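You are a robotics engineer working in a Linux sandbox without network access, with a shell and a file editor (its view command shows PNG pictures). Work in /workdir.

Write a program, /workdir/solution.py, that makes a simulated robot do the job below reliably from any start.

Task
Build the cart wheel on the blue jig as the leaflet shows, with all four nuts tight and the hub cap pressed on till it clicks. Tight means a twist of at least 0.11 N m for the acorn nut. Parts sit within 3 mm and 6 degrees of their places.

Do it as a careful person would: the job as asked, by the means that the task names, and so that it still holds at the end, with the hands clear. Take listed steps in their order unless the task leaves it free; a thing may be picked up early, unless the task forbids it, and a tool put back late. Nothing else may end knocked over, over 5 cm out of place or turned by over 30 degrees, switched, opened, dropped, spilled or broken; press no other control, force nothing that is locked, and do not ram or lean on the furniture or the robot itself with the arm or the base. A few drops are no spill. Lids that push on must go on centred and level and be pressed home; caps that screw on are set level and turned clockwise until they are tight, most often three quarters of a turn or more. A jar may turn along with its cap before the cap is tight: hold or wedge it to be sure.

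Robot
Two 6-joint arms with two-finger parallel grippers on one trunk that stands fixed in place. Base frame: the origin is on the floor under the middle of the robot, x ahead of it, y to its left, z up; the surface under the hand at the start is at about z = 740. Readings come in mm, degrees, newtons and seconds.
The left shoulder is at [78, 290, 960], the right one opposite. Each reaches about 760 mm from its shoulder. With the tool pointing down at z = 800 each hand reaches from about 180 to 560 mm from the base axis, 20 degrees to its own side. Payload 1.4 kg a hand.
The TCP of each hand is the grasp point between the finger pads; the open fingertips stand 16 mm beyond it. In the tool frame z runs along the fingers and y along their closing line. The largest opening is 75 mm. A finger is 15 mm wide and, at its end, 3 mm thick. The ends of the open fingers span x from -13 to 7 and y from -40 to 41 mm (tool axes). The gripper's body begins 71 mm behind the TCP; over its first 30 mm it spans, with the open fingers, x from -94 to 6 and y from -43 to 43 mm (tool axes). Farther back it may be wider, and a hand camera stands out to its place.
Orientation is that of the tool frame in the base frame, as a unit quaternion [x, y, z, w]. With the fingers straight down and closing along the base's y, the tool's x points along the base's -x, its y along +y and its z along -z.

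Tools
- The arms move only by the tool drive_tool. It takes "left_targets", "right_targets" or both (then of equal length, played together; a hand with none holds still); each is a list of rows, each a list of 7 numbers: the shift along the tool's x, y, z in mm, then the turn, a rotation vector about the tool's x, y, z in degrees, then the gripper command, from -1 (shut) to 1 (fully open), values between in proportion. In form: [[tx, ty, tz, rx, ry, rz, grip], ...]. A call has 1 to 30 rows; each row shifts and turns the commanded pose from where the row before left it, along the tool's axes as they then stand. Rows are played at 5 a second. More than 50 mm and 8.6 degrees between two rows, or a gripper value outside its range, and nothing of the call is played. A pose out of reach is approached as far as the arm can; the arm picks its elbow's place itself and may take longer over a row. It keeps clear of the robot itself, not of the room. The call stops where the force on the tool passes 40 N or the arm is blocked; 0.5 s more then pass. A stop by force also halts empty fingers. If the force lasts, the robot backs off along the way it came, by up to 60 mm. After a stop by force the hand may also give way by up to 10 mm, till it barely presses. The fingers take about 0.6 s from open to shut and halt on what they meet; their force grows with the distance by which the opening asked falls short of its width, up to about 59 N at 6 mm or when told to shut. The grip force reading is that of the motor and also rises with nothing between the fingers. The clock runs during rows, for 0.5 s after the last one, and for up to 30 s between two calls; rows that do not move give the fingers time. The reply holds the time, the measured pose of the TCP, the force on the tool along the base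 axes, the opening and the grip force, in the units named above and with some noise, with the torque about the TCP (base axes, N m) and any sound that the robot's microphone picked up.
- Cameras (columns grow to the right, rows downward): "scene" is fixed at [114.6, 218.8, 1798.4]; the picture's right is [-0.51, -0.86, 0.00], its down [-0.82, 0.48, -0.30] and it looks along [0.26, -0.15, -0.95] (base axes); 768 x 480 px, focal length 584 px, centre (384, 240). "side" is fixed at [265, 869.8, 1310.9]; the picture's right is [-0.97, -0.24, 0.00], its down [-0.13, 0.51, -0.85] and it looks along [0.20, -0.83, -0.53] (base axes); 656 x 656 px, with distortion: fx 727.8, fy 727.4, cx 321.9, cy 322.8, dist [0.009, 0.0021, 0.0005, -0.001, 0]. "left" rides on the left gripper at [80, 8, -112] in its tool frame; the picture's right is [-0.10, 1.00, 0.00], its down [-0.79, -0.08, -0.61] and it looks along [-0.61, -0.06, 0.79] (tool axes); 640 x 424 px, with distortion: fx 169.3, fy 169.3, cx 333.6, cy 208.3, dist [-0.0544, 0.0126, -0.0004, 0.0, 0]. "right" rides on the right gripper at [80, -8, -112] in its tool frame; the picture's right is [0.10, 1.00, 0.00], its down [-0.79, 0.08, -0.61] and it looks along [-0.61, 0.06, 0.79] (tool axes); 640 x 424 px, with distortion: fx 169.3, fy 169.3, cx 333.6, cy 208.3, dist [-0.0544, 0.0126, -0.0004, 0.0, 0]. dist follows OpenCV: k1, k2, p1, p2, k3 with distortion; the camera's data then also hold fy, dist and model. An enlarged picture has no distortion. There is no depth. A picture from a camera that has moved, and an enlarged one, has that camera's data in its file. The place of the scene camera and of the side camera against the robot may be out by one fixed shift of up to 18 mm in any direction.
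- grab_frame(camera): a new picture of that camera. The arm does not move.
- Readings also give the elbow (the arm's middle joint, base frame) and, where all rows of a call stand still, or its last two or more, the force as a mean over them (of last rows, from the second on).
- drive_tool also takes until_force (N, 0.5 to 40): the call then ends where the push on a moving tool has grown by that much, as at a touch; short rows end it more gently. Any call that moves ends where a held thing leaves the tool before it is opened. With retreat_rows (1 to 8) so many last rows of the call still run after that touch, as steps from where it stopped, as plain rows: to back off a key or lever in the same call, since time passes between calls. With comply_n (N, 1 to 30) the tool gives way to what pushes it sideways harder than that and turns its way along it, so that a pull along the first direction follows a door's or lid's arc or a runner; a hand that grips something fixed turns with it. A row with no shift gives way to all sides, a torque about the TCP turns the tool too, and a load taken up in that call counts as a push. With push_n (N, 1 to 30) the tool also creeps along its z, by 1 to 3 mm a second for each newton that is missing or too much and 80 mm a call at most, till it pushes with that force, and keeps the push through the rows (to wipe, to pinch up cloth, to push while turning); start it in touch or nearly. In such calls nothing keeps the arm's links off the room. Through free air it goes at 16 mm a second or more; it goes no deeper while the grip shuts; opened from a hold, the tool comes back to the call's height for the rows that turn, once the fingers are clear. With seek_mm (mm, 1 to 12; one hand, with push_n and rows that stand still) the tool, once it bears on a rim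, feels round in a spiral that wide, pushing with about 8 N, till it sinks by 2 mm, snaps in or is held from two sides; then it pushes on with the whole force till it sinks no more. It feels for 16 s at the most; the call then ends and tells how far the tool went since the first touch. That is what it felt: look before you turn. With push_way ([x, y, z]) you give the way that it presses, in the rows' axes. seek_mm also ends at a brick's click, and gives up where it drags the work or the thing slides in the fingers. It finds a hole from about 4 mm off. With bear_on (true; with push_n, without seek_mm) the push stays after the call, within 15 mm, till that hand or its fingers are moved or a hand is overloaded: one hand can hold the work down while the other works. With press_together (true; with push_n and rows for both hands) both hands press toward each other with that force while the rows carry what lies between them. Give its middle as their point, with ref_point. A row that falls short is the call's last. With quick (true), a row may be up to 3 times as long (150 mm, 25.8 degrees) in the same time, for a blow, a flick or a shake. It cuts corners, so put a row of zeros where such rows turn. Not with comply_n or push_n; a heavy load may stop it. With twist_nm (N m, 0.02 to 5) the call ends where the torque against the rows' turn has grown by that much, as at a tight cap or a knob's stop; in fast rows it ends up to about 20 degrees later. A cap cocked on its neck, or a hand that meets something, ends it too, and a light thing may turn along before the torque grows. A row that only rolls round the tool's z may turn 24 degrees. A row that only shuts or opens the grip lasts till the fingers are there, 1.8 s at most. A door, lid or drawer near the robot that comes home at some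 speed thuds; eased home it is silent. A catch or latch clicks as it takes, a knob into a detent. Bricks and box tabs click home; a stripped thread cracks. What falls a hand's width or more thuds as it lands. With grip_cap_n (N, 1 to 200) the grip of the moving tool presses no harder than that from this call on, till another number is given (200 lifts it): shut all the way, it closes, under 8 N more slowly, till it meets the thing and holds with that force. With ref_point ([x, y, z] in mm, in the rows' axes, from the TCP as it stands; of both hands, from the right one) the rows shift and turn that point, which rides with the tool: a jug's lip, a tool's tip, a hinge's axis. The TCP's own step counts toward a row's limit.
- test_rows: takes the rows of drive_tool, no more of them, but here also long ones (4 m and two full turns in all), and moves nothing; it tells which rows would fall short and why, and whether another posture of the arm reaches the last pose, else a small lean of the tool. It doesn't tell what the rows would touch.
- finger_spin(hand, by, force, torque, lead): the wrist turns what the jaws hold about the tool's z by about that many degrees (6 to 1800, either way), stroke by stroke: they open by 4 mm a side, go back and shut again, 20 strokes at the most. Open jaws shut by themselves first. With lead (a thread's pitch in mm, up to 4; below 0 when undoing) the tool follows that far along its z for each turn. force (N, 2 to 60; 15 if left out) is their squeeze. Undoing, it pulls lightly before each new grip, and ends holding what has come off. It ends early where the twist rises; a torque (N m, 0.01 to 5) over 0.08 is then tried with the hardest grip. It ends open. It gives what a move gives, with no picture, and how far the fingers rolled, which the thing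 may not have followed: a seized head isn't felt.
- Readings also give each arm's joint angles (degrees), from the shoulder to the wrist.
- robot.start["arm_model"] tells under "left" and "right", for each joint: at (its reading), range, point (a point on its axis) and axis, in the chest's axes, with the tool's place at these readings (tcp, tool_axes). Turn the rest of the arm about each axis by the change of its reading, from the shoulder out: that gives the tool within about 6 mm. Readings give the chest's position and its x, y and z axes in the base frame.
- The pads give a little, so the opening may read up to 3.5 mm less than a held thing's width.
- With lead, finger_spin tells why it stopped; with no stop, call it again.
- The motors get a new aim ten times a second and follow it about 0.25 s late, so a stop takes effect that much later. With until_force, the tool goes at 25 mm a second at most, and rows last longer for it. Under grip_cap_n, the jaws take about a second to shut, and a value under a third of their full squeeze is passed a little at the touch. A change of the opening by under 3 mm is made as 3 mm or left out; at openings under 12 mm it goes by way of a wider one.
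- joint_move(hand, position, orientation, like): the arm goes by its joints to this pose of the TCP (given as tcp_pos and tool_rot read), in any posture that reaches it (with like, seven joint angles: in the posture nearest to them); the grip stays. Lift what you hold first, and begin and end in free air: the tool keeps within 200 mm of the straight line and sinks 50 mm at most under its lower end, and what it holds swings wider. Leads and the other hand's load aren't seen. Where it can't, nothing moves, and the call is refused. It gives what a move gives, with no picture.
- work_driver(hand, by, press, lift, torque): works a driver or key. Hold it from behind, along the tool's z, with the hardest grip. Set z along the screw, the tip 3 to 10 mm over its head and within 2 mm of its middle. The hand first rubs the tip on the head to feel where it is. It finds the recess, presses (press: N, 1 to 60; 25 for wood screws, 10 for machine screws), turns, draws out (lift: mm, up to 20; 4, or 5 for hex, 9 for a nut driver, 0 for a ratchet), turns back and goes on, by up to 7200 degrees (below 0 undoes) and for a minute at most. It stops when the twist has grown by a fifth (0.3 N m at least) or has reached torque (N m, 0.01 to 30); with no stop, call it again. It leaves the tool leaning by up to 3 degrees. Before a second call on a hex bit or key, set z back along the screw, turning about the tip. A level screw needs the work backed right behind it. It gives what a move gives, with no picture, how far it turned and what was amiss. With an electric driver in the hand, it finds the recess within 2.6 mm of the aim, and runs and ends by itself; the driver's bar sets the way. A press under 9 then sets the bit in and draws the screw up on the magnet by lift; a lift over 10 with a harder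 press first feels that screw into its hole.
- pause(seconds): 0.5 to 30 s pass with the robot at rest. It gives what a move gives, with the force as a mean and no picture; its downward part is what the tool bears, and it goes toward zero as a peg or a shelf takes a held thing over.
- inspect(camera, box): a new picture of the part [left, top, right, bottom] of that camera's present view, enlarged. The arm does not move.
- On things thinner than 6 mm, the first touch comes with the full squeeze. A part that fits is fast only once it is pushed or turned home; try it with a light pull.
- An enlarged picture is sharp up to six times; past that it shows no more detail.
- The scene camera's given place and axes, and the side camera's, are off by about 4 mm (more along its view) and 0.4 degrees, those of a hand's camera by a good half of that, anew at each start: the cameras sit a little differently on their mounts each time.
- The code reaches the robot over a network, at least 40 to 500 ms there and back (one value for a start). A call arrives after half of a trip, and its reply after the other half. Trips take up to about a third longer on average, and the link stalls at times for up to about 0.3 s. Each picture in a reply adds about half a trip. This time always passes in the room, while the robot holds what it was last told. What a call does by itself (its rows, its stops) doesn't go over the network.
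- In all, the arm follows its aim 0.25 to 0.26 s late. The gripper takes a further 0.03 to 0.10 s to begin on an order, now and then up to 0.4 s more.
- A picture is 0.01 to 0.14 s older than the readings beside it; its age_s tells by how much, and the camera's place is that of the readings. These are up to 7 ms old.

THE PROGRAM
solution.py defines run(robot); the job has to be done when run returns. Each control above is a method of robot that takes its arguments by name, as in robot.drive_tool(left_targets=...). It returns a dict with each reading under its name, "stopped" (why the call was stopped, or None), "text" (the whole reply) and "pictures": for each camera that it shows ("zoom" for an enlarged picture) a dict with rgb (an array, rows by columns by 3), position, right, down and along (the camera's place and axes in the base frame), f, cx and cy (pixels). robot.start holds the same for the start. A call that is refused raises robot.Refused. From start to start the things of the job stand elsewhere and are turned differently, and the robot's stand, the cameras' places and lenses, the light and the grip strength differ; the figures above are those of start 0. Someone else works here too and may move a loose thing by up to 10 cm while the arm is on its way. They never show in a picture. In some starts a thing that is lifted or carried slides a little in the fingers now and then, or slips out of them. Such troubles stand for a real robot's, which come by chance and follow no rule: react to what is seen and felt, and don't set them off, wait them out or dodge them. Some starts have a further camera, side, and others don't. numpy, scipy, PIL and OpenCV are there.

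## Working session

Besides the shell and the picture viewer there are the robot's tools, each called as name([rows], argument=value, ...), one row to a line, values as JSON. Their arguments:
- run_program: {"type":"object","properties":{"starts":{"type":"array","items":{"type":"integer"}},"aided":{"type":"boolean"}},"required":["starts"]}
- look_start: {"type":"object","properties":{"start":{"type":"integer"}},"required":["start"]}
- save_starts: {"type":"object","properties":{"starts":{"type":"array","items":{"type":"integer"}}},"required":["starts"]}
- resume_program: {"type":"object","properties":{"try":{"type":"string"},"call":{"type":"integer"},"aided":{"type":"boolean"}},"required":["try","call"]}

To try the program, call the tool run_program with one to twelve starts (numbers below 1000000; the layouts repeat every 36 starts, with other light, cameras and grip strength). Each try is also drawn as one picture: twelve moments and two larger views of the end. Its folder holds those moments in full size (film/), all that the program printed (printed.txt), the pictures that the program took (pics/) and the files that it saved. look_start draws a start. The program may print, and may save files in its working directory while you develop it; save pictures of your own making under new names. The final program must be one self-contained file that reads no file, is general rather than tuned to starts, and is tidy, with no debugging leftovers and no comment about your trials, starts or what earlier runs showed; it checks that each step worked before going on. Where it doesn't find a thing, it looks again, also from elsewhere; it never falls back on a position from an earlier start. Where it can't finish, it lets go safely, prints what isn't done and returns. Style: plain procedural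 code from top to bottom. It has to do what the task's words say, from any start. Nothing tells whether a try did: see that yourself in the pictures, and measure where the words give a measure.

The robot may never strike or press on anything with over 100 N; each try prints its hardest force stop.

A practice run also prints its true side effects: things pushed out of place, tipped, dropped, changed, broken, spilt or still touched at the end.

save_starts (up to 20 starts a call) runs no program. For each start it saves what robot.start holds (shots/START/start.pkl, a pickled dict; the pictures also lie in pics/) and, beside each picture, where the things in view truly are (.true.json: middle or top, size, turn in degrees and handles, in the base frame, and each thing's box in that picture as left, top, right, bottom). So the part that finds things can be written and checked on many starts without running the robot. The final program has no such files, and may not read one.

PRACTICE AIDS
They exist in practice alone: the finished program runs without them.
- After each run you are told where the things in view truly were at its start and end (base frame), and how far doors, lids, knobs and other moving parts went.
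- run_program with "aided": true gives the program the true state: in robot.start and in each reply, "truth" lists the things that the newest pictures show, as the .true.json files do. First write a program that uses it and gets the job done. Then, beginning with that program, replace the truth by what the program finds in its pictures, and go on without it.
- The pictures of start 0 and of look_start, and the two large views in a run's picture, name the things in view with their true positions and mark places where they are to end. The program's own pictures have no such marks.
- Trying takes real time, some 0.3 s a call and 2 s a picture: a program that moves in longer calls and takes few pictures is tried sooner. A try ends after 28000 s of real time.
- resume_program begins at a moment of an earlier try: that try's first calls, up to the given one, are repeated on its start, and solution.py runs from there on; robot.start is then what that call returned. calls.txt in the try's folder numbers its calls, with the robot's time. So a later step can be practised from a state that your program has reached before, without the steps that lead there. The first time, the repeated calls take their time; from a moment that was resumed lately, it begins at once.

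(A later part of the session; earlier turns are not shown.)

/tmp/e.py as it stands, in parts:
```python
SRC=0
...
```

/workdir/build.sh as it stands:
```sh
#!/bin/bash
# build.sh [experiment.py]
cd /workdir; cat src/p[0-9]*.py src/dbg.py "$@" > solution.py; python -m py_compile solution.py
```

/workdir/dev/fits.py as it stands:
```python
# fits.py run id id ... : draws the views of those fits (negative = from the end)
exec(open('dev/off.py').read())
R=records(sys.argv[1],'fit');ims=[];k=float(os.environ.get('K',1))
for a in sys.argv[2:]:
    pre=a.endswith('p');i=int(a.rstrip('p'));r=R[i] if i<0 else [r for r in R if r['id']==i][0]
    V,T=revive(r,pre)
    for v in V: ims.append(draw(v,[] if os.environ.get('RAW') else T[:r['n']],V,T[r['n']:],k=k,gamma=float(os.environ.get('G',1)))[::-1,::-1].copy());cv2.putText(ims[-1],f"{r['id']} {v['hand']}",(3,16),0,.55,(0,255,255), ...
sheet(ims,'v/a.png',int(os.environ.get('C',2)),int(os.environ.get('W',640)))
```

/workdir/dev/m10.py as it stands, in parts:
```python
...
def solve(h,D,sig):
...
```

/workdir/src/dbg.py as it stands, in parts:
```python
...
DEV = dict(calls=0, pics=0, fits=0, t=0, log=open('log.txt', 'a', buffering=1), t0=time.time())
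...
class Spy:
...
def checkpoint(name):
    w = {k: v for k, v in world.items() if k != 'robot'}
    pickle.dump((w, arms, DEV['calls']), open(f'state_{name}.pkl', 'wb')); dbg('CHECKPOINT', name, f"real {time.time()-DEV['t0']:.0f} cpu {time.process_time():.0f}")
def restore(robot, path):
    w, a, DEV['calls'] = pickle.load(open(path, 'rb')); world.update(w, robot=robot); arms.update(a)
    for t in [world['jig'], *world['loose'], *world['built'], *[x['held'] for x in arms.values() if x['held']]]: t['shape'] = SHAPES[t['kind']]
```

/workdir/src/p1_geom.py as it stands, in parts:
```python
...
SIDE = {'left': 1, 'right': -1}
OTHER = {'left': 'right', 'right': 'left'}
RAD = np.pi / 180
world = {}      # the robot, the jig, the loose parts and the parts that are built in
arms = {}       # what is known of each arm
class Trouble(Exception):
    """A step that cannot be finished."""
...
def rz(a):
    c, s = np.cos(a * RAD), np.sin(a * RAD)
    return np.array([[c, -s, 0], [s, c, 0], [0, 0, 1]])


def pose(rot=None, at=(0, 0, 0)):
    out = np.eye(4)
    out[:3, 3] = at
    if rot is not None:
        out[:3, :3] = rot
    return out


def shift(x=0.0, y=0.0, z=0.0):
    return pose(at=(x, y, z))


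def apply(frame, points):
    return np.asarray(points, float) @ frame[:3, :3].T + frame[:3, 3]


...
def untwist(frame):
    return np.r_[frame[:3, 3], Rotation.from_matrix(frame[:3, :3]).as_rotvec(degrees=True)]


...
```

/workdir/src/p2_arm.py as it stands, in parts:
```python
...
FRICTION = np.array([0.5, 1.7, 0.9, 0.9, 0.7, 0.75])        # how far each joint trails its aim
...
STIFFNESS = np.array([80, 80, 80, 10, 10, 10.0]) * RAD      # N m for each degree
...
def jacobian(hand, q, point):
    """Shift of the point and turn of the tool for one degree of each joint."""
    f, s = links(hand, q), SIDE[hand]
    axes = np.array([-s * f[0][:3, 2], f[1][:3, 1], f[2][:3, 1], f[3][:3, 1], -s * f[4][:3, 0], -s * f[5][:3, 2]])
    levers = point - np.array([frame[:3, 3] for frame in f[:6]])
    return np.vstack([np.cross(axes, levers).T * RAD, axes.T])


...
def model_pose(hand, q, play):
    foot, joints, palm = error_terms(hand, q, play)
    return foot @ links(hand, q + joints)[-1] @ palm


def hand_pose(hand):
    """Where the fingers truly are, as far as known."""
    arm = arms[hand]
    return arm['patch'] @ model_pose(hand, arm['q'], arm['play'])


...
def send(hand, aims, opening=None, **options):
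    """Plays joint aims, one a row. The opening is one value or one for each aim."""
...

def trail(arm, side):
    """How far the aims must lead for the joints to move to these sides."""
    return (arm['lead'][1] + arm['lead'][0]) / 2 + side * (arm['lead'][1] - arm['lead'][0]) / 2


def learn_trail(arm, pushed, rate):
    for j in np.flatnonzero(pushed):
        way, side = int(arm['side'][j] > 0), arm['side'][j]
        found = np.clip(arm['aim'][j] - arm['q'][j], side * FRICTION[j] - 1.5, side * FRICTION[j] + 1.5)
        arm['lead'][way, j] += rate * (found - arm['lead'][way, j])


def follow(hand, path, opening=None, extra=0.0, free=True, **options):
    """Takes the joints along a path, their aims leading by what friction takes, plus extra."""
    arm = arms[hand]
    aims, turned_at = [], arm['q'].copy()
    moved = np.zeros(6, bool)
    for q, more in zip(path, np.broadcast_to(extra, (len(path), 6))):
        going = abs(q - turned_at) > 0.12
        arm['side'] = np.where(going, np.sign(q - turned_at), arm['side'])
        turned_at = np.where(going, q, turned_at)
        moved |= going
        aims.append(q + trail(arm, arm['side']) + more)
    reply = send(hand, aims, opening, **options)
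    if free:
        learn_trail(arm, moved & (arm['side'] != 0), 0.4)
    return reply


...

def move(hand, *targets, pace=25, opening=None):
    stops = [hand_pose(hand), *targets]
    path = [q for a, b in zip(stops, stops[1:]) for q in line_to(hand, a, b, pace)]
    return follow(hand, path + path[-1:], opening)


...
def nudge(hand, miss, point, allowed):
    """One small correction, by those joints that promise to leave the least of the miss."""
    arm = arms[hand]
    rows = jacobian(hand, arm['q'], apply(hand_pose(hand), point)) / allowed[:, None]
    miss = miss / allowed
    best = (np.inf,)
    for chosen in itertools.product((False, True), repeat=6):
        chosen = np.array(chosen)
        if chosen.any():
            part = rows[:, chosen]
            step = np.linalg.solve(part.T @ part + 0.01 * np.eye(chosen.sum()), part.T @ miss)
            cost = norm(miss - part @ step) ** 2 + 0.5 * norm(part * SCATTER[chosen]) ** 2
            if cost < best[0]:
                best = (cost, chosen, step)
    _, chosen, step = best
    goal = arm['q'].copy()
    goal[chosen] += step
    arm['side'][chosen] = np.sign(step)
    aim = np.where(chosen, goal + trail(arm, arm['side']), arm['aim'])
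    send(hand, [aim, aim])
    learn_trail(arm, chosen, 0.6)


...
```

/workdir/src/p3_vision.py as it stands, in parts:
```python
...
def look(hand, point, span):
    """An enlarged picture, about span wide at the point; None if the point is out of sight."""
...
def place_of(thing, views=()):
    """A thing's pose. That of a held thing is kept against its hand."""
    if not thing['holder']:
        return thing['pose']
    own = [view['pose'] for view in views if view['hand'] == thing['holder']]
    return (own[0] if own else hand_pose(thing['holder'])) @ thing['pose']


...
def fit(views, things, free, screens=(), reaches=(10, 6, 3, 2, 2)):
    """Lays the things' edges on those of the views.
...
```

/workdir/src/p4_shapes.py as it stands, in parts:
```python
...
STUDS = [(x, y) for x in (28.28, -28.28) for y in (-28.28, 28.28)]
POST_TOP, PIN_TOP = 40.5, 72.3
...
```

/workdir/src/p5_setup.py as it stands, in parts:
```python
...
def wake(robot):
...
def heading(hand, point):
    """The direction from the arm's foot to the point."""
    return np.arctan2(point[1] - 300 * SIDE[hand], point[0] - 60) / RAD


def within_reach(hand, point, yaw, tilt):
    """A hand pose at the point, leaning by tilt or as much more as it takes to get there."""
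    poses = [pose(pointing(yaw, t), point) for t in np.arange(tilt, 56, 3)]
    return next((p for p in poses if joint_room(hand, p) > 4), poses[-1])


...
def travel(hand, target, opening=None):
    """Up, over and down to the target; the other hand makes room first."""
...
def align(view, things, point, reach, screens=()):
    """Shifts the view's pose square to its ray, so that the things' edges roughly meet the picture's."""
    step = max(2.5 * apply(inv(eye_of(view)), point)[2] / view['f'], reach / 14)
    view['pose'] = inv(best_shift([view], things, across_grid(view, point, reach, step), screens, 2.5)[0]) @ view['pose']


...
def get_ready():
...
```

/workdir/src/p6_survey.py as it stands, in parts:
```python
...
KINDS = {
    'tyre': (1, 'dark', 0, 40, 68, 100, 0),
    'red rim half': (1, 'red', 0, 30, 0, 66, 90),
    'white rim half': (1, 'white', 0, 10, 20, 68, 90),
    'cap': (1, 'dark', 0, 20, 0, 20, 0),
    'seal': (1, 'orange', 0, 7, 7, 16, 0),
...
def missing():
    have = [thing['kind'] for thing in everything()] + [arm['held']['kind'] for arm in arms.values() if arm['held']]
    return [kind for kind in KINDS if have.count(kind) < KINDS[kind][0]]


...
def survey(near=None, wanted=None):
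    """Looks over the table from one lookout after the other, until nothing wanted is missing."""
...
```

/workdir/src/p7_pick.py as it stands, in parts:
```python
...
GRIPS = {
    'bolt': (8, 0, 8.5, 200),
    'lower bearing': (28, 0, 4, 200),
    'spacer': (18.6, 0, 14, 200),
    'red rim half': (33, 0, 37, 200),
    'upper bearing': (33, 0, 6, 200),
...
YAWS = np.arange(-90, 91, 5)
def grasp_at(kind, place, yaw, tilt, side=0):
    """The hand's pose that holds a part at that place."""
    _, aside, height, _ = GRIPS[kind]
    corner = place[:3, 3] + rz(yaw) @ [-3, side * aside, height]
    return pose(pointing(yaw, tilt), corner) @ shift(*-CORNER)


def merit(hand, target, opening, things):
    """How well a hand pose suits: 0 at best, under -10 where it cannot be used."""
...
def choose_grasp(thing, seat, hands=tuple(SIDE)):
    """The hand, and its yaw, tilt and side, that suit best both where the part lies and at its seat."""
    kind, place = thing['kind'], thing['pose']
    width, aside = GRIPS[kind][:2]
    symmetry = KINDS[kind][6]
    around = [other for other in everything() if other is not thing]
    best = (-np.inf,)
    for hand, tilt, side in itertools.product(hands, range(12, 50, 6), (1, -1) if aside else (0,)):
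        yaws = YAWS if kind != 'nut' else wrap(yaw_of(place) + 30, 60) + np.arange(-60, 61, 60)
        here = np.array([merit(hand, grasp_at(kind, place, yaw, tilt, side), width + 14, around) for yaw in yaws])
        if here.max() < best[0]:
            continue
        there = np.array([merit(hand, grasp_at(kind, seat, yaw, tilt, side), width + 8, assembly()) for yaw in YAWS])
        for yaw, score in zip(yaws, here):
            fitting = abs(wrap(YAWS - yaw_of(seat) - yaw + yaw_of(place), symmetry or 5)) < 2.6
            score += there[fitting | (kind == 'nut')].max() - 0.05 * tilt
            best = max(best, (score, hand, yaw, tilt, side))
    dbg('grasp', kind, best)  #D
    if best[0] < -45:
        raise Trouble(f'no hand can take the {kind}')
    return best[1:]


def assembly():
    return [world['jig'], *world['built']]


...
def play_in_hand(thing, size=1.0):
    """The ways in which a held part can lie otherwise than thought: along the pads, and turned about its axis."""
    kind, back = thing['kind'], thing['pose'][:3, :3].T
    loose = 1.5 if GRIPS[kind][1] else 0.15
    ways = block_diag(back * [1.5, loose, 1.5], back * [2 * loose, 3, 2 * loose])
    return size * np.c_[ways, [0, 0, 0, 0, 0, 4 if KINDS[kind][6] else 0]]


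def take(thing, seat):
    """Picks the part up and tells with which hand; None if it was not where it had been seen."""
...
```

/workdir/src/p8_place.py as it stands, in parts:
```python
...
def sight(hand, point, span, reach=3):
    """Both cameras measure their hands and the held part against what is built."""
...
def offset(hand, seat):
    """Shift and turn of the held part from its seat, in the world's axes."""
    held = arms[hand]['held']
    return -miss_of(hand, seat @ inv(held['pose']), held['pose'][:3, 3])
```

```bash
cd /workdir && python - <<'E'
p='src/p2_arm.py';s=open(p).read()
a=s.index("def learn_trail");b=s.index("def follow")
s=s[:a]+'''def learn_trail(arm, slid, rate):
    """Joints that have just slid to rest show how far they trail."""
    for j in np.flatnonzero(slid):
        way, side = int(arm['side'][j] > 0), arm['side'][j]
        found = np.clip(arm['aim'][j] - arm['q'][j], side * FRICTION[j] - 2.5, side * FRICTION[j] + 2.5)
        arm['lead'][way, j] += rate * (found - arm['lead'][way, j])


'''+s[b:]
s=s.replace('''    aims, turned_at = [], arm['q'].copy()
    moved = np.zeros(6, bool)
''','''    aims, turned_at, run = [], arm['q'].copy(), np.zeros(6)
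''').replace('''        arm['side'] = np.where(going, np.sign(q - turned_at), arm['side'])
        turned_at = np.where(going, q, turned_at)
        moved |= going
''','''        side = np.where(going, np.sign(q - turned_at), arm['side'])
        run = run * (side == arm['side']) + going * abs(q - turned_at)
        arm['side'], turned_at = side, np.where(going, q, turned_at)
''').replace("learn_trail(arm, moved & (arm['side'] != 0), 0.4)","learn_trail(arm, run > 0.7, 0.4)")
s=s.replace('''    goal = arm['q'].copy()
    goal[chosen] += step
    arm['side'][chosen] = np.sign(step)
    aim = np.where(chosen, goal + trail(arm, arm['side']), arm['aim'])
    send(hand, [aim, aim])
    learn_trail(arm, chosen, 0.6)
''','''    before, goal = arm['q'], arm['q'].copy()
    goal[chosen] += step
    arm['side'][chosen] = np.sign(step)
    aim = goal + trail(arm, arm['side'] * chosen)
    send(hand, [aim, aim])
    arm['asked'] = goal - before  #D
    learn_trail(arm, chosen & ((abs(arm['q'] - before) > 0.22) | (abs(goal - before) > 0.45)), 0.4)
''')
open(p,'w').write(s)
E
cat > dev/e10.py <<'E'
def sink_way(hand,point):
    c=jacobian(hand,arms[hand]['q'],point)[:3,1];return c/-c[2],-1/c[2]
def shoulder(hand,by,rows=4):
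    arm=arms[hand];held=arm['held'];way,per=sink_way(hand,place_of(held)[:3,3])
    arm['side'][1]=np.sign(by);first=arm['q']+trail(arm,np.array([0,np.sign(by),-.3*np.sign(by),0,0,0]))
    return send(hand,[first+np.eye(6)[1]*by*per*k for k in [*np.linspace(0,1,rows+1),1]])
def bend(hand,point,F): return jacobian(hand,arms[hand]['q'],point)[:3].T@F/RAD/1000/STIFFNESS
def wiggle(hand,point,e,A,push):
    arm=arms[hand];J=jacobian(hand,arm['q'],point)[:3]
    step=np.zeros(6);step[[1,3,4]]=np.linalg.solve(J[:,[1,3,4]],np.r_[-1.3*e[:2],0])
    mid=arm['q']+step+trail(arm,np.array([0,1,0,0,0,0]))+bend(hand,point,[0,0,-push])
    return send(hand,[mid+bend(hand,point,A*r*np.array([np.cos(k*np.pi/3),np.sin(k*np.pi/3),0])) for k,r in enumerate([0,.7]+[1]*9+[.7,.4,0])])
def run(robot):
    s=SRC;restore(Spy(robot),f'/workdir/runs/013_start{s}/state_hover.pkl');hand='left';seat=world['seat'];held=arms[hand]['held'];arm=arms[hand]
    global dbg;_d=dbg
    dbg=lambda *a:None if a[0]=='sight' else _d(*a)
    rng=np.random.default_rng(0);P=held['pose'][:3,3];top=seat[:3,3]+[0,0,5.4];Rr=rz(-heading(hand,top));N=[]
    for trial in range(8):
        want=np.r_[rng.normal(0,1.3,2),0]
        move(hand,shift(*want)@shift(z=15)@seat@inv(held['pose']),pace=5)
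        move(hand,shift(*want)@shift(z=9)@seat@inv(held['pose']),pace=5)
        sight(hand,seat[:3,3]+[0,0,8],100)
        for k in range(4):
            o=offset(hand,seat);way,_=sink_way(hand,top);gap=o[2]-5.4
            e=np.r_[(o[:3]+way*gap-want)[:2],gap-np.clip(gap,1.5,5),o[3:]];allowed=np.array([.7,.7,1.5,3,3,2.5])
            if norm(e/allowed)<1.4 or k==3: break
            q0=arm['q'].copy();nudge(hand,-e,P,allowed);N.append((arm['asked'],arm['q']-q0))
        q0=arm['q'].copy();shoulder(hand,gap+4);sight(hand,seat[:3,3]+[0,0,8],100)
        dbg('LAND',k,'pred',(Rr@(o[:3]+way*gap))[:2],'gap',gap,'->',Rr@offset(hand,seat)[:3],offset(hand,seat)[3:])
        for A in (1,1.5,2,2.5):
            wiggle(hand,top,offset(hand,seat),A,3);sight(hand,seat[:3,3]+[0,0,8],100);o=offset(hand,seat)
            dbg('    wiggle',A,Rr@o[:3],o[3:],arm['force'])
            if o[2]<1.5 or norm(o[:2])>6: break
        shoulder(hand,-(9-offset(hand,seat)[2]))
    for j in range(1,6): dbg('j',j,*[f'{a[j]:.2f}>{b[j]:.2f}' for a,b in N if a[j]])
E
(echo SRC=0; cat dev/e10.py) > /tmp/e.py; ./build.sh /tmp/e.py; cat > lg <<'E'
#!/bin/bash
# lg [run] : log of the newest (or given) run, squeezed
r=${1:-$(ls -t /workdir/runs | head -1)}; cat /workdir/runs/$r/log.txt | sed 's/  */ /g; s/\[ /[/g; s/ \]/]/g; s/np.float64//g; s/np.int64//g' | cut -c1-${W:-260}; tail -n 6 /workdir/runs/$r/printed.txt
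E
chmod +x lg
```

```text
(no output)
```

resume_program(try="013_start0", call=197)

```text
start 0: the program ran to its end; ended at 343 s after 145 calls; force stops 0; side effects: cw bolt is still touched; picture: runs/016_start0/film.png
truly, at the start (base frame, mm): 
truly, at the end (base frame, mm):
```

```bash
cd /workdir && ./lg
```

```text
[207|197s] LAND 3 pred [0.24 -0.54] gap 4.82 -> [3.21 -0.12 5.41] [0.25 0.12 -0.11]
[210|200s] wiggle 1 [3.15 -0.08 5.47] [0.2 -0.03 0.19] [0. -0.1 4.2]
[213|204s] wiggle 1.50 [3.18 -0.1 5.42] [0.23 -0.06 0.38] [-0.2 0.8 5.7]
[216|208s] wiggle 2 [3.19 -0.15 5.43] [0.24 -0.17 0.38] [-2.3 2. 4.2]
[219|212s] wiggle 2.50 [3.78 0.54 5.42] [0.4 -0.44 0.78] [2.4 -1.9 5.4]
[229|221s] LAND 2 pred [0.19 0.18] gap 5.93 -> [1.19 1.09 8.39] [0.51 -0.31 -0.52]
[232|225s] wiggle 1 [-1.25 0.66 4.68] [0.51 -0.14 -0.58] [-4.7 4.1 2.]
[235|228s] wiggle 1.50 [-0.43 0.15 0.83] [0.48 -0.02 -0.64] [-2.9 2.1 3.9]
[246|239s] LAND 3 pred [-0.49 -0.05] gap 7.23 -> [0.35 0.37 7.15] [0.02 -0.57 0.22]
[249|242s] wiggle 1 [-0.35 0.14 0.78] [0.09 -0.33 0.51] [-0.7 0.5 3.9]
[260|252s] LAND 3 pred [-0.04 1.86] gap 6.55 -> [-0.07 2.99 5.43] [0.53 0.08 1.01]
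[263|256s] wiggle 1 [0.23 2.9 5.46] [0.48 0.05 1.72] [-2. 1.7 5.7]
[266|260s] wiggle 1.50 [0.39 2.81 5.48] [0.19 -0.17 1.57] [0.4 -0.7 6.]
[269|264s] wiggle 2 [0.64 2.16 5.42] [0.25 0.31 1.39] [0.9 -0.6 6.4]
[272|268s] wiggle 2.50 [0.27 -0.26 0.86] [-0.24 0.84 0.75] [-5.9 4.1 2.5]
[283|278s] LAND 3 pred [1.09 -1.6] gap 4.80 -> [0.65 -2.45 7.39] [-1.44 -0.81 1.07]
[286|281s] wiggle 1 [0.75 -2.45 5.33] [-0.74 0.09 1.48] [-1.7 1.6 5.2]
[289|285s] wiggle 1.50 [0.8 -2.4 5.41] [-0.76 -0.01 1.66] [-5. 3.3 3.8]
[292|289s] wiggle 2 [0.91 -2.15 5.37] [-0.58 0.03 1.87] [4.3 -2.4 7.5]
[295|293s] wiggle 2.50 [1.02 -1.93 5.48] [-0.71 -0.32 2.01] [3.6 -2. 8.8]
[304|301s] LAND 1 pred [-1.51 -0.51] gap 3.57 -> [-0.19 -0.37 3.04] [0.24 -0.32 -0.27]
[307|305s] wiggle 1 [-0.31 -0.22 0.88] [0.28 -0.29 -0.73] [-1.6 -0.1 6.4]
[318|315s] LAND 3 pred [-2. -2.17] gap 0.08 -> [-1.81 -1.78 5.46] [-0.23 0.16 1.43]
[321|319s] wiggle 1 [-1.68 -1.77 5.47] [-0.41 -0.12 1.67] [1.6 -2.1 5.7]
[324|323s] wiggle 1.50 [-1.41 -1.8 5.5] [-0.51 -0.24 1.91] [-2.1 -0.8 5.2]
[327|327s] wiggle 2 [-0.36 0.07 0.84] [0.23 -0.13 2.15] [0. 0.8 4.3]
[338|337s] LAND 3 pred [-1.89 -2.02] gap 1.02 -> [-0.94 -1.41 5.08] [-0.04 -0.43 -0.67]
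[341|341s] wiggle 1 [0.02 -0.23 0.86] [-0.29 -1.23 -0.39] [-1.6 0.5 3.8]
[342|343s] j 1 0.67>0.67 0.29>-0.04 0.22>0.03 0.21>0.02 0.37>0.14 0.23>0.12 0.31>-0.01 0.29>0.39
[342|343s] j 2
[342|343s] j 3 -0.31>-0.44 0.45>0.91 -0.41>-0.28 0.26>0.28 0.32>0.28 -0.35>-0.36 -0.86>-0.88 0.42>0.57 -0.59>-0.70 -0.77>-1.58 0.25>-0.10 0.18>0.10 -1.12>-0.80 -0.40>-0.19 -0.24>-0.02
[342|343s] j 4 0.46>0.38 0.56>0.78 -0.69>-0.51
[342|343s] j 5 -0.21>-0.05 -0.33>0.00 -1.06>-0.96 -0.30>-0.39 -0.19>-0.30 -0.45>-0.12 0.94>1.18 -0.69>-0.79 1.35>1.37 0.62>0.51 -0.84>-0.96 0.52>0.80 -0.27>-0.20 -0.29>0.01 -0.46>-0.31 -0.45>-0.39 -0.26>-0.05
```

```bash
cd /workdir && python - <<'E'
p='src/p2_arm.py';s=open(p).read()
s=s.replace('''def trail(arm, side):
    """How far the aims must lead for the joints to move to these sides."""
    return (arm['lead'][1] + arm['lead'][0]) / 2 + side * (arm['lead'][1] - arm['lead'][0]) / 2
''','''def bend(hand, point, force):
    """How far the aims must lie beyond the joints for a point of the hand to press with that force."""
    return jacobian(hand, arms[hand]['q'], point)[:3].T @ force / RAD / 1000 / STIFFNESS


def trail(arm, side):
    """How far the aims must lead for the joints to move to these sides."""
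    return (arm['lead'][1] + arm['lead'][0]) / 2 + side * (arm['lead'][1] - arm['lead'][0]) / 2
''')
s=s.replace('''def move(hand, *targets, pace=25, opening=None):''','''def move(hand, *targets, pace=25, opening=None, free=True):''').replace("return follow(hand, path + path[-1:], opening)","return follow(hand, path + path[-1:], opening, free=free)")
s+='''

def relax(hand, opening=None):
    """Takes the strain out of the joints, and then sets the fingers."""
    arm = arms[hand]
    arm['side'] = np.zeros(6)
    rest = arm['q'] + trail(arm, arm['side'])
    send(hand, [rest] * 5, [arm['opening']] * 2 + [arm['opening'] if opening is None else opening] * 3)
'''
open(p,'w').write(s)
E
cat > src/p8_place.py <<'E'


# ---------------------------------------------------------------- setting a part in

# kind: height of its seat on the jig, height over the seat at which it meets its guide, and to which it is led
SEATS = {
    'bolt': (35.9, 4.6, 0),
    'lower bearing': (12.8, 59.5, 27),
    'spacer': (24.8, 47.5, 1),
    'red rim half': (10.7, 17, 0),
    'upper bearing': (53.8, 18.5, 1),
    'tyre': (12.7, 31, 13),
    'white rim half': (44, 22, 5),
    'washer': (47, 11, 4),
    'nut': (50, 8, 7),
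    'seal': (65.8, 6.5, 0),
    'cap': (50, 24, 10),
}


def adopt(view):
    """Takes the view's measured pose for that of its hand."""
    arm = arms[view['hand']]
    arm['patch'] = view['pose'] @ inv(model_pose(view['hand'], arm['q'], arm['play']))


def watch(hand):
    """Sets the hand's camera to look at the jig from the side."""
    spot = world['jig']['pose'][:3, 3] + [-10, 200 * SIDE[hand], 128]
    target = within_reach(hand, spot, heading(hand, spot), 25)
    if norm(untwist(inv(target) @ hand_pose(hand))) > 20:
        travel(hand, target, 0)


def sight(part, reach=3):
    """Both cameras measure their hands and the part, held or not, against what is built."""
    fixed, size = [thing for thing in assembly() if thing is not part], KINDS[part['kind']][5]
    covered = any(thing['kind'] == 'red rim half' for thing in fixed)
    span = 2.2 * size + 110 if size > 50 else 150 if covered else 115
    views = [view for view in (look(hand, apply(place_of(part), (0, 0, -3)), span) for hand in SIDE) if view]
    for view in views:
        align(view, fixed, place_of(part)[:3, 3], reach, [part])
    free = [(view, [2, 2, 2, 0.5, 0.5, 0.5]) for view in views]
    before = part['pose']  #D
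    loose = play_in_hand(part) if part['holder'] else [1, 1, 1.5, 2, 2, 4 if KINDS[part['kind']][6] else 0]
    fit(views, [*fixed, part], [*free, (part, loose)])
    dbg('sight', DEV['fits'], [(t['kind'][:3], round(t['match'], 2), t['count']) for t in (*fixed, part) if t['count'] > 100 or t is part], untwist(inv(before) @ part['pose']), *[untwist(inv(hand_pose(v['hand'])) @ v['pose'])[:3] for v in views])  #D
    for view in views:
        adopt(view)


def turned_seat(part, seat):
    """The seat, turned to that one of its equal positions which suits the holding hand best."""
    kind = part['kind']
    seats = [seat @ pose(rz(yaw)) for yaw in range(0, 360, 5 if kind == 'nut' else KINDS[kind][6] or 5)]
    return max(seats, key=lambda turned: merit(part['holder'], over(part, turned, SEATS[kind][2]),
                                               GRIPS[kind][0] + 10, assembly()))


def over(part, seat, height):
    """The hand's pose that holds the part at that height over the seat."""
    return shift(z=height) @ seat @ inv(part['pose'])


def offset(part, seat):
    """Shift and turn of the part from its seat, in the world's axes."""
    place = place_of(part)
    return np.r_[place[:3, 3] - seat[:3, 3], untwist(place @ inv(seat))[3:]]


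def shoulder_way(part):
    """The part's shift for each mm that the shoulder alone lowers it, and the joints' turn for that."""
    column = jacobian(part['holder'], arms[part['holder']]['q'], place_of(part)[:3, 3])[:3, 1]
    return column / -column[2], np.eye(6)[1] / -column[2]


def line_up(part, seat, entry):
    """Corrects the hand until the part would meet its guide, if the shoulder alone lowered it."""
    kind = part['kind']
    lean = 1.2 if KINDS[kind][5] > 50 else 2.5
    allowed = np.array([0.7, 0.7, 1.5, lean, lean, {0: 9, 60: 2.2, 90: 0.8}[KINDS[kind][6] * (kind != 'nut')]])
    for nudges in (3, 3, 2, 0):
        sight(part, 3)
        for count in range(nudges + 1):
            miss = offset(part, seat)
            gap = miss[2] - entry
            miss[:3] = *(miss[:3] + shoulder_way(part)[0] * gap)[:2], gap - np.clip(gap, 2, 6)
            good = norm(miss / allowed) < 1.5
            if good or count == nudges:
                break
            nudge(part['holder'], -miss, part['pose'][:3, 3], allowed)
        dbg('   line', count, gap, miss)  #D
        if good and count == 0:
            return


def sink(part, depth):
    """Lowers the part by the shoulder alone, the other joints resting."""
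    arm = arms[part['holder']]
    arm['side'] = np.eye(6)[1]
    first, step = arm['q'] + trail(arm, arm['side']), shoulder_way(part)[1] * depth
    send(part['holder'], [first + step * share for share in (0, 0.25, 0.5, 0.75, 1, 1)])


def wiggle(part, seat, height, push, shake):
    """Presses the part lightly towards that height over its seat, with a small circling force to free it."""
    hand, point = part['holder'], place_of(part)[:3, 3]
    arm, miss, step = arms[hand], offset(part, seat), np.zeros(6)
    wish = -np.r_[1.3 * miss[:2], np.clip(miss[2] - height, 0, 8)]
    step[[1, 3, 4]] = np.linalg.solve(jacobian(hand, arm['q'], point)[:3, [1, 3, 4]], wish)
    arm['side'] = np.eye(6)[1]
    middle = arm['q'] + step + trail(arm, arm['side'])
    send(hand, [middle + bend(hand, point, rz(60 * k) @ [shake * share, 0, -push])
                for k, share in enumerate([0, 0.7, *[1] * 9, 0.7, 0.4, 0])])


def enter(part, seat):
    """Brings the part onto its guide, with another try wherever it comes to rest beside it."""
    entry = SEATS[part['kind']][1]
    for _ in range(8):
        move(part['holder'], over(part, seat, entry + 5), pace=6, free=offset(part, seat)[2] > entry + 3)
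        line_up(part, seat, entry)
        sink(part, offset(part, seat)[2] - entry + 5)
        for shake in (1, 2, 0):
            sight(part)
            miss = offset(part, seat)
            dbg('   enter', miss, arms[part['holder']]['force'])  #D
            if miss[2] < entry - 2.5 and norm(miss[:2]) < 3:
                return
            if shake == 0 or norm(miss[:2]) > 2.6:
                break
            wiggle(part, seat, entry - 5, 2, shake)
    raise Trouble(f"the {part['kind']} does not go into its place")


def lead_down(part, seat):
    """Leads the part down its guide as far as the fingers have room."""
    height = SEATS[part['kind']][2]
    if offset(part, seat)[2] > height + 7:
        move(part['holder'], over(part, seat, height), pace=4, free=False)
    for shake in (1, 1.5, 2, 3):
        dbg('   lead', offset(part, seat), arms[part['holder']]['force'])  #D
        if offset(part, seat)[2] < height + 1.5:
            break
        wiggle(part, seat, height, 1.5 * shake, shake)
    sight(part)
    dbg('   led', offset(part, seat), arms[part['holder']]['force'])  #D


def let_go(part, seat):
    """Opens the fingers, draws the hand up and looks where the part has come to rest."""
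    hand = part['holder']
    relax(hand, GRIPS[part['kind']][0] + 12)
    part.update(holder=None, pose=seat)
    arms[hand]['held'] = None
    world['built'].append(part)
    move(hand, shift(z=35) @ hand_pose(hand), pace=8)
    sight(part)
    dbg('RESTS', part['kind'], offset(part, seat), part['match'])  #D


def fetch(kind, seat):
    """Takes a part of that kind and holds it over its seat, the other hand watching."""
    for _ in range(4):
        parts = [thing for thing in world['loose'] if thing['kind'] == kind]
        if not parts:
            survey(wanted=kind)
            continue
        part = min(parts, key=lambda thing: norm(thing['pose'][:2, 3] - seat[:2, 3]))
        if take(part, seat):
            watch(OTHER[part['holder']])
            seat = turned_seat(part, seat)
            travel(part['holder'], over(part, seat, max(SEATS[kind][1] + 18, PIN_TOP + 12 - SEATS[kind][0])))
            sight(part, 8)
            return part, seat
        world['loose'] = [thing for thing in world['loose'] if thing is not part]
        survey(part['pose'][:3, 3], kind)
    raise Trouble(f'the {kind} could not be taken')


def seat_for(kind, stud=(0, 0)):
    return world['jig']['pose'] @ pose(rz(30 if kind == 'bolt' else 0), (*stud, SEATS[kind][0]))


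def build_in(kind, stud=(0, 0)):
    part, seat = fetch(kind, seat_for(kind, stud))
    enter(part, seat)
    lead_down(part, seat)
    let_go(part, seat)
E
python - <<'E'
p='/workdir/src/p7_pick.py';s=open(p).read()
s=s.replace("there = np.array([merit(hand, grasp_at(kind, seat, yaw, tilt, side), width + 8, assembly()) for yaw in YAWS])","there = np.array([merit(hand, grasp_at(kind, seat, yaw, tilt, side), width + 10, assembly()) for yaw in YAWS])")
s=s.replace("    kind, place = thing['kind'], thing['pose']\n    width, aside","    kind, place = thing['kind'], thing['pose']\n    seat = shift(z=SEATS[kind][2]) @ seat\n    width, aside")
open(p,'w').write(s)
E
cat > dev/steps.py <<'E'
STEPS=[*[('bolt',s) for s in STUDS],('lower bearing',),('spacer',),('red rim half',),('upper bearing',),('tyre',),('white rim half',),*[('washer',s) for s in STUDS],*[('nut',s) for s in STUDS],('seal',),('cap',)]
def run(robot):
    if FROM: restore(Spy(robot),f'/workdir/runs/{FROM}.pkl')
    else:
        wake(Spy(robot)); get_ready(); checkpoint('cal')
        survey(); dbg('missing',missing()); checkpoint('0')
    try:
        for i in range(len(world['built']),UPTO):
            dbg('STEP',i,STEPS[i]);build_in(*STEPS[i]);checkpoint(str(i+1))
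    except Trouble as e: dbg('TROUBLE',e)
E
cat > st <<'E'
#!/bin/bash
# st UPTO [run/state] : builds the stepwise program; prints the call to resume from
cd /workdir; (echo "UPTO=$1; FROM='$2'"; cat dev/steps.py) > /tmp/e.py; ./build.sh /tmp/e.py
[ -n "$2" ] && python -c "import pickle;print('call',pickle.load(open('runs/$2.pkl','rb'))[2])"; true
E
chmod +x st; ./st 7 013_start8/state_survey
```

```text
call 105
```

resume_program(try="013_start8", call=105)

```text
start 8: the program ran to its end; ended at 529 s after 331 calls; force stops 0; side effects: cw spacer is still touched; picture: runs/017_start8/film.png
truly, at the start (base frame, mm): 
truly, at the end (base frame, mm):
```

```bash
cd /workdir && ./lg | grep -vE "sight|find_again|grasp|closed" | cut -c1-130
```

```text
[105|0s] STEP 0 ('bolt', (28.28, -28.28))
[120|148s] in hand 6.20 0.85 60 [1.05 -0.05 0.36 -0.05 -0.76 -0.42]
[128|160s] line 1 7.65 [0.37 -0.12 1.65 0.15 -0.53 -1.07]
[130|160s] line 0 6.81 [0.14 0.06 0.81 -0.16 -0.75 -0.6]
[133|162s] enter [-0.04 0.26 0.23 0.45 0.14 -0.05] [-4.7 1.8 0.]
[133|162s] lead [-0.04 0.26 0.23 0.45 0.14 -0.05] [-4.7 1.8 0.]
[135|162s] led [-0.24 0.4 0.19 0.76 0.52 -0.11] [-4.7 1.8 0.]
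[139|168s] RESTS bolt [-0.25 0.38 -0. 0.07 0.14 -0.1] 0.79
[139|168s] CHECKPOINT 1 real 139 cpu 2
[139|168s] STEP 1 ('bolt', (28.28, 28.28))
[150|183s] in hand 6.10 0.85 61 [0.45 -0.34 -0.34 -0.78 -0.6 -0.39]
[159|195s] line 3 7.57 [0.36 -0.12 1.57 -0.59 -0.42 -0.32]
[161|195s] line 0 7.17 [0.24 -0.44 1.17 -0.5 -0.34 -0.48]
[164|197s] enter [-0.35 0.04 3.12 0.14 1.21 0.18] [1.1 -0.4 0.8]
[167|202s] enter [-0.37 0.15 -0.01 0.32 1.74 -0.13] [-2.7 0.8 4.9]
[167|202s] lead [-0.37 0.15 -0.01 0.32 1.74 -0.13] [-2.7 0.8 4.9]
[169|202s] led [-0.35 0.18 0.02 0.3 1.76 -0.32] [-2.7 0.8 4.9]
[173|207s] RESTS bolt [-0.12 0.08 0.09 0.27 -0.41 -0.11] 0.74
[173|207s] CHECKPOINT 2 real 189 cpu 5
[173|207s] STEP 2 ('bolt', (-28.28, -28.28))
[186|228s] in hand 6.10 0.90 60 [-0.16 -0.01 0.11 -0.01 -0.19 0.47]
[196|243s] line 3 7.30 [0.42 0.49 1.3 0.72 -0.55 0.89]
[198|243s] line 0 7.30 [0.4 -0.14 1.3 0.55 -0.37 0.96]
[201|246s] enter [-0.22 -0.34 2.74 -0.2 0.67 1.38] [-2.3 -1.8 2.1]
[204|250s] enter [-0.25 -0.25 -0.08 -0.06 0.55 1.86] [-0.9 -0.9 3.7]
[204|250s] lead [-0.25 -0.25 -0.08 -0.06 0.55 1.86] [-0.9 -0.9 3.7]
[206|250s] led [-0.23 -0.27 -0.02 0.08 0.39 1.89] [-0.9 -0.9 3.7]
[210|255s] RESTS bolt [-0.22 -0.22 0.07 -0.02 -0.03 -0.3] 0.79
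[210|255s] CHECKPOINT 3 real 242 cpu 8
[210|255s] STEP 3 ('bolt', (-28.28, 28.28))
[225|280s] in hand 6.20 0.95 62 [0.87 -0.87 0.54 -1.03 -1.09 -0.57]
[232|291s] line 0 6.06 [-0.99 -0.04 0.06 0.06 0.25 -0.34]
[235|293s] enter [-0.61 0.22 2.93 0.75 1.71 -0.07] [-3.4 0.6 1.3]
[238|298s] enter [-0.3 0.06 0.16 0.75 1.5 0.11] [-0.1 0.9 5.9]
[238|298s] lead [-0.3 0.06 0.16 0.75 1.5 0.11] [-0.1 0.9 5.9]
[240|298s] led [-0.31 0.04 0.13 0.82 1.71 0.07] [-0.1 0.9 5.9]
[244|303s] RESTS bolt [-0.2 0.07 0.05 0.1 0.03 -0.44] 0.81
[244|303s] CHECKPOINT 4 real 292 cpu 11
[244|303s] STEP 4 ('lower bearing',)
[259|325s] in hand 26.30 0.71 153 [0.03 -0.06 0.28 -0. 0.17 0.]
[267|338s] line 2 6.70 [0. -0.18 0.7 0.2 -0.25 0.66]
[269|338s] line 0 6.70 [0.16 0.16 0.7 -0.05 -0.45 0.57]
[272|340s] enter [0.13 0.51 62.34 0.23 0.16 0.5] [-1.2 0.9 0.]
[275|344s] enter [-0.26 0.73 56.51 0.32 0.2 0.58] [-3.4 1.5 2.9]
[276|348s] lead [0.19 0.78 48.98 0.07 -0.47 -0.04] [1.8 -1.7 12.7]
[277|351s] lead [0.28 0.18 49.54 0.08 -0.46 0.02] [-4.1 3.8 5.2]
[278|355s] lead [0.26 0.38 49.57 0.14 -0.45 0.02] [-4.3 2.8 4.7]
[279|358s] lead [0.19 0.31 49.49 0.24 -0.47 -0.05] [-6.8 4.4 5.6]
[282|362s] led [0.45 0.32 50.25 0.28 -0.64 0.07] [-1.8 0.8 8.8]
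[286|367s] RESTS lower bearing [-0.19 0.04 -0.13 -0.18 -0.23 -0.] 0.05
[286|367s] CHECKPOINT 5 real 365 cpu 14
[286|367s] STEP 5 ('spacer',)
[299|386s] in hand 17.80 0.89 109 [0.18 0.1 0.27 0.12 -0.62 -0.]
[307|398s] line 2 6.46 [0.78 -0.55 0.46 -0.38 -0.88 0.35]
[312|402s] line 3 6.82 [1.21 0.78 0.82 0.72 -0.62 -4.93]
[316|405s] line 2 5.93 [-1.99 1.18 0. 0.55 -0.27 -4.97]
[318|405s] line 0 6.42 [-2.79 1.59 0.42 0.44 -0.42 -5.13]
[321|408s] enter [-1.97 1.19 50.48 1.14 0.82 -5.16] [-8. 5.4 2.4]
[324|412s] enter [-1.47 1. 50.08 1.22 0.91 -5.16] [-2.7 1.6 5.7]
[327|416s] enter [-1.18 0.78 49.65 1.28 0.8 -5.15] [4. -2.7 9.4]
[333|423s] line 3 2.67 [-0.58 -0.65 0. 0.09 0.87 7.49]
[336|425s] line 1 2.63 [-0.31 -0.27 0. -0.21 0.21 8.47]
[338|425s] line 0 2.73 [-0.4 -0.32 0. -0.24 0.14 8.42]
[341|427s] enter [0.13 -0.84 49.92 -0.06 0.12 8.53] [-8.5 4.7 1.4]
[344|432s] enter [0.24 -0.86 49.88 -0.03 0.05 8.49] [-3.7 1.7 4.9]
[347|436s] enter [1.87 -0.95 49.69 -0.15 -0.72 8.51] [-3.6 2.7 4.8]
[352|442s] line 2 2.29 [-0.1 -0.3 0. 1.04 0.12 0.4]
[354|442s] line 0 2.30 [0.06 0.29 0. 0.85 -0.05 0.39]
[357|445s] enter [0.56 -0.04 49.74 0.89 -0.11 0.39] [-2.6 2.3 2.2]
[360|449s] enter [0.69 -0.2 49.54 0.9 -0.09 0.37] [-4.3 1.5 4.8]
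[363|453s] enter [1.04 -0.53 49.55 0.86 -0.22 0.35] [-5.5 2.8 4.3]
[366|455s] line 0 2.17 [0.27 -0.33 0. 1.01 -0.03 -0.03]
[369|458s] enter [0.81 -0.69 49.77 0.86 -0.42 -0.08] [-3.5 2. 3.2]
[372|462s] enter [0.84 -0.75 49.7 0.96 -0.46 -0.08] [-3.6 2.6 5.]
[375|467s] enter [0.93 -0.84 49.68 1.16 -0.22 -0.1] [-2.3 2.8 4.2]
[379|471s] line 1 2.28 [0.77 -0.51 0. 1.28 -0.35 -1.3]
[381|471s] line 0 2.22 [0.39 -0.32 0. 1.15 -0.44 -1.37]
[384|473s] enter [0.98 -0.59 49.72 1.08 -0.61 -1.44] [2.4 -0.3 4.2]
[387|478s] enter [0.95 -0.59 49.64 1.19 -0.45 -1.44] [-1.8 1.6 5.1]
[390|482s] enter [1.18 -0.79 49.72 0.99 -0.75 -1.46] [-1.2 -0.3 6.4]
[394|486s] line 1 2.11 [-0.16 -0.92 0. 0.43 -0.86 -2.06]
[397|488s] line 1 2.09 [0.04 -0.5 0. 1. -0.24 -3.5]
[399|488s] line 0 2.15 [0.2 -0.4 0. 0.99 -0.3 -3.52]
[402|490s] enter [0.81 -0.62 49.64 0.99 -0.52 -3.64] [3.7 -2.1 5.4]
[405|495s] enter [0.88 -0.62 49.6 1. -0.56 -3.64] [0.4 -1.2 6.9]
[408|499s] enter [5.72 -2.97 49.59 0.75 -1.28 -3.57] [1.2 -0.2 5.8]
[413|504s] line 2 1.69 [0.29 -0.13 -0.31 0.89 -0.7 -3.15]
[415|504s] line 0 2.07 [0.26 -0.24 0. 0.71 -0.7 -2.94]
[418|507s] enter [0.72 -0.42 49.42 0.77 -0.77 -3.04] [5.3 -3.4 8.3]
[421|511s] enter [0.74 -0.4 49.45 0.67 -1.01 -3.04] [0.8 -0.7 7.2]
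[424|515s] enter [0.76 -0.42 49.45 0.76 -0.91 -3.05] [1.6 -2. 6.5]
[427|518s] line 0 1.98 [-0.16 -0.94 -0.02 0.05 -0.41 -0.3]
[430|520s] enter [-0.01 -1.38 49.5 0.06 -0.14 -0.28] [-1.5 0.6 3.7]
[433|524s] enter [0.06 -1.36 49.43 0.02 -0.24 -0.24] [-2.4 1.2 4.9]
[436|529s] enter [6.64 -3.58 49.71 -0.58 -2. -0.16] [-3.2 2.2 3.4]
[436|529s] TROUBLE the spacer does not go into its place
```

```bash
cd /workdir && ./lg | grep -E "^\[(27[0-9]|28[0-9])\|" | cut -c1-200 | grep sight; RAW=1 python dev/fits.py 017_start8 $(./lg | grep -E "^\[(275|282|286)\|.*sight" | awk '{print $3}')
```

```text
[272|340s] sight 50 [('jig', 0.88, 438), ('low', 0.7, 168)] [-0.74 -0.24 0.54 -0.14 0.08 0.] [-0.47 0.34 -0.4] [-0.05 -0.02 0.1]
[275|344s] sight 51 [('jig', 0.88, 446), ('low', 0.73, 168)] [-0.05 0.09 0.03 0.12 -0.28 -0.] [-0.02 -0.17 0.02] [0.07 -0.01 -0.28]
[282|362s] sight 52 [('jig', 0.89, 465), ('low', 0.68, 167)] [-0.01 0.02 0.02 0.09 -0.08 -0.] [-0.67 -0.53 -0.63] [-0.1 0.23 0.05]
[286|367s] sight 53 [('jig', 0.77, 533), ('low', 0.05, 146)] [-0.13 -0.15 -0.13 0.12 -0.27 -0.] [1.49 0.39 0.96] [-0.17 -0.09 0.18]
```

View /workdir/v/a.png

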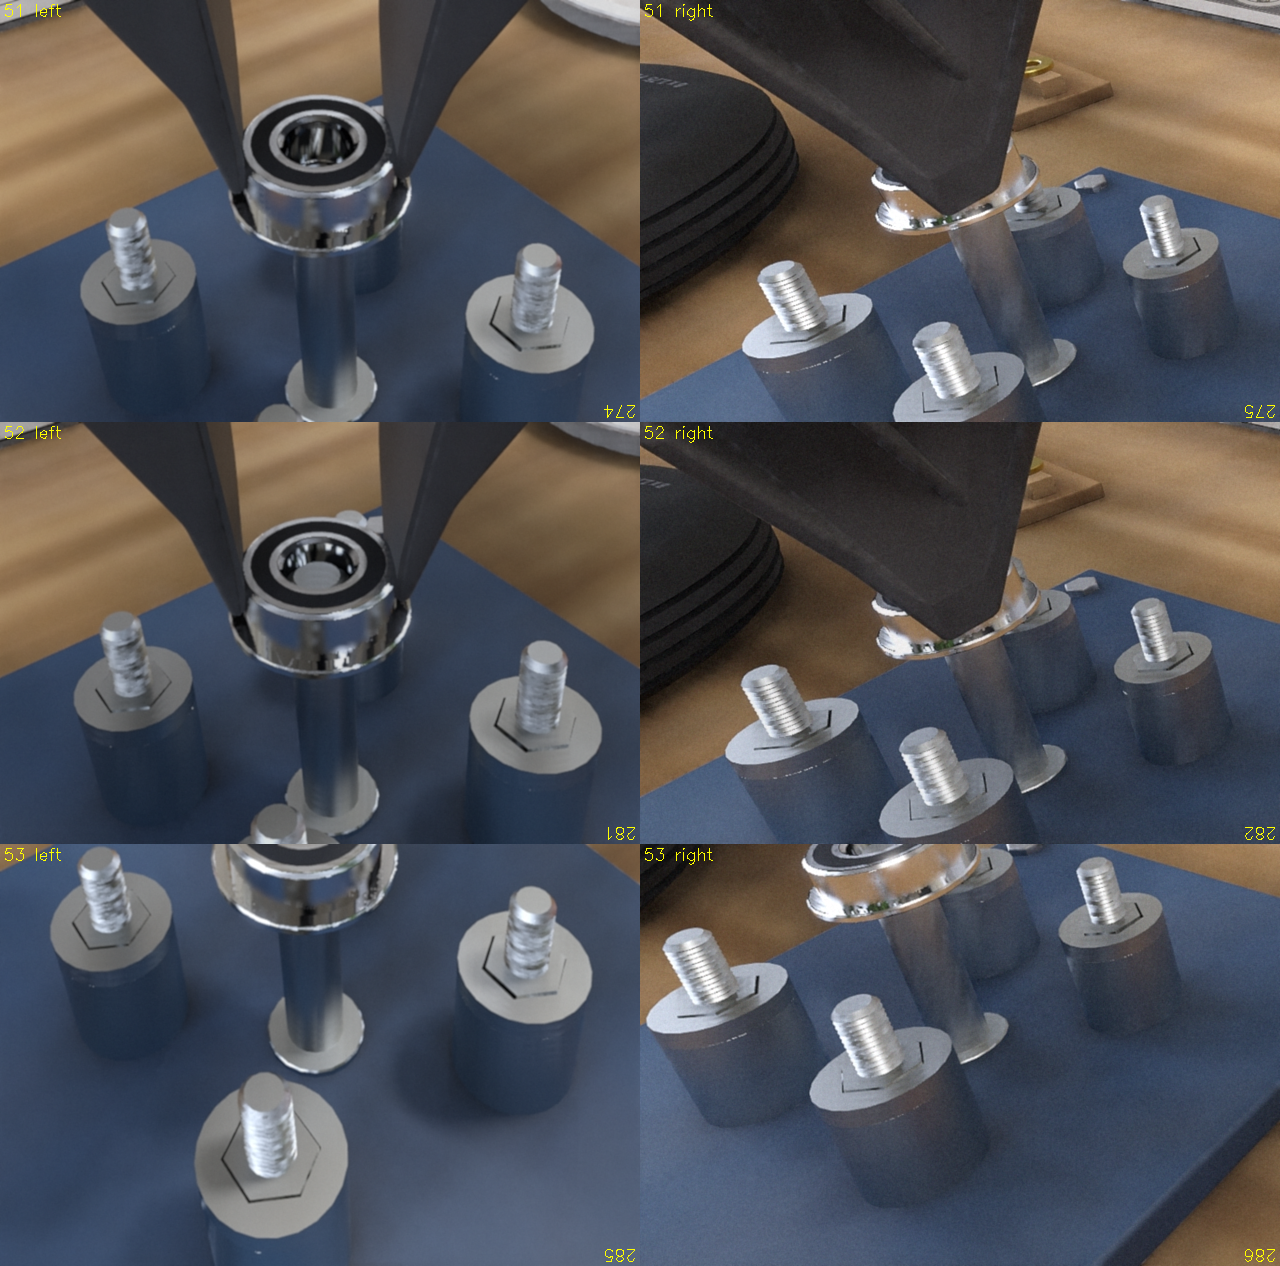

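```bash
cd /workdir && cat > dev/e11.py <<'E'
def run(robot):
    restore(Spy(robot),'/workdir/runs/017_start8/state_4.pkl')
    part,seat=fetch('lower bearing',seat_for('lower bearing'));enter(part,seat);checkpoint('entered');hand=part['holder'];arm=arms[hand]
    for F in (1,2,4,6,8,10,13,16,20,25):
        wiggle(part,seat,27,F,1);dbg('F',F,offset(part,seat),arm['force'])
        if offset(part,seat)[2]<32: break
    sight(part);dbg(offset(part,seat))
E
./build.sh dev/e11.py; python - <<'E'
import cv2,glob
fs=sorted(glob.glob('/workdir/pics/*'));print(fs[:20])
E
ls /workdir/v | head -50; ls runs/001_start0/pics
```

```text
[]
a.png
o1
o2
000_left.json
000_left.png
000_right.json
000_right.png
000_scene.json
000_scene.png
000_side.json
000_side.png
```

resume_program(try="017_start8", call=244)

```text
start 8: the program ran to its end; ended at 374 s after 46 calls; force stops 0; side effects: cw bearing a is still touched; picture: runs/018_start8/film.png
truly, at the start (base frame, mm): 
truly, at the end (base frame, mm):
```

```bash
cd /workdir && ./lg | grep -vE "sight|find_again|grasp|closed" | cut -c1-130
```

```text
[256|321s] in hand 26.30 0.23 155 [0.44 0.29 -0.17 0.11 -0.16 0.]
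[265|335s] line 3 7.47 [1.3 0.27 1.47 0.18 -1.91 -4.02]
[269|338s] line 2 5.76 [-0.48 0.37 0. -0.26 -1.4 3.65]
[273|341s] line 2 0.96 [-1.17 1.95 -1.04 0.34 -1.12 -2.51]
[275|341s] line 0 1.75 [-0.11 1.3 -0.25 0.26 -1.16 -2.5]
[278|344s] enter [-0.92 1.8 58.11 0.57 -0.61 -2.6] [-2. 1. 1.8]
[281|348s] enter [-0.12 0.52 54.51 0.25 -0.79 -2.62] [-5.1 3.4 3.1]
[281|348s] CHECKPOINT entered real 211 cpu 3
[282|352s] F 1 [-0.9 1.06 53.43 0.32 -0.72 -2.62] [-3.3 1.2 4.3]
[283|356s] F 2 [-1.37 1.35 53.06 0.32 -0.74 -2.61] [-0.6 0.6 6.6]
[284|359s] F 4 [-1.01 1.25 51.43 0.29 -0.84 -2.61] [-2.2 0.7 7.4]
[285|363s] F 6 [-1.42 1.51 50.62 0.35 -0.79 -2.65] [-2.4 1. 10.3]
[286|366s] F 8 [-1.85 2.13 48.04 0.45 -0.73 -2.6] [2.2 -1.3 13.4]
[287|370s] F 10 [-2.29 2.27 38.89 0.67 -0.62 -2.57] [0.8 0. 12.3]
[288|373s] F 13 [-2.7 2.3 22.15 1.02 -0.34 -2.63] [-2.7 1.7 12.7]
[290|373s] [0.06 0.47 22.95 1.11 -0.06 -2.67]
```

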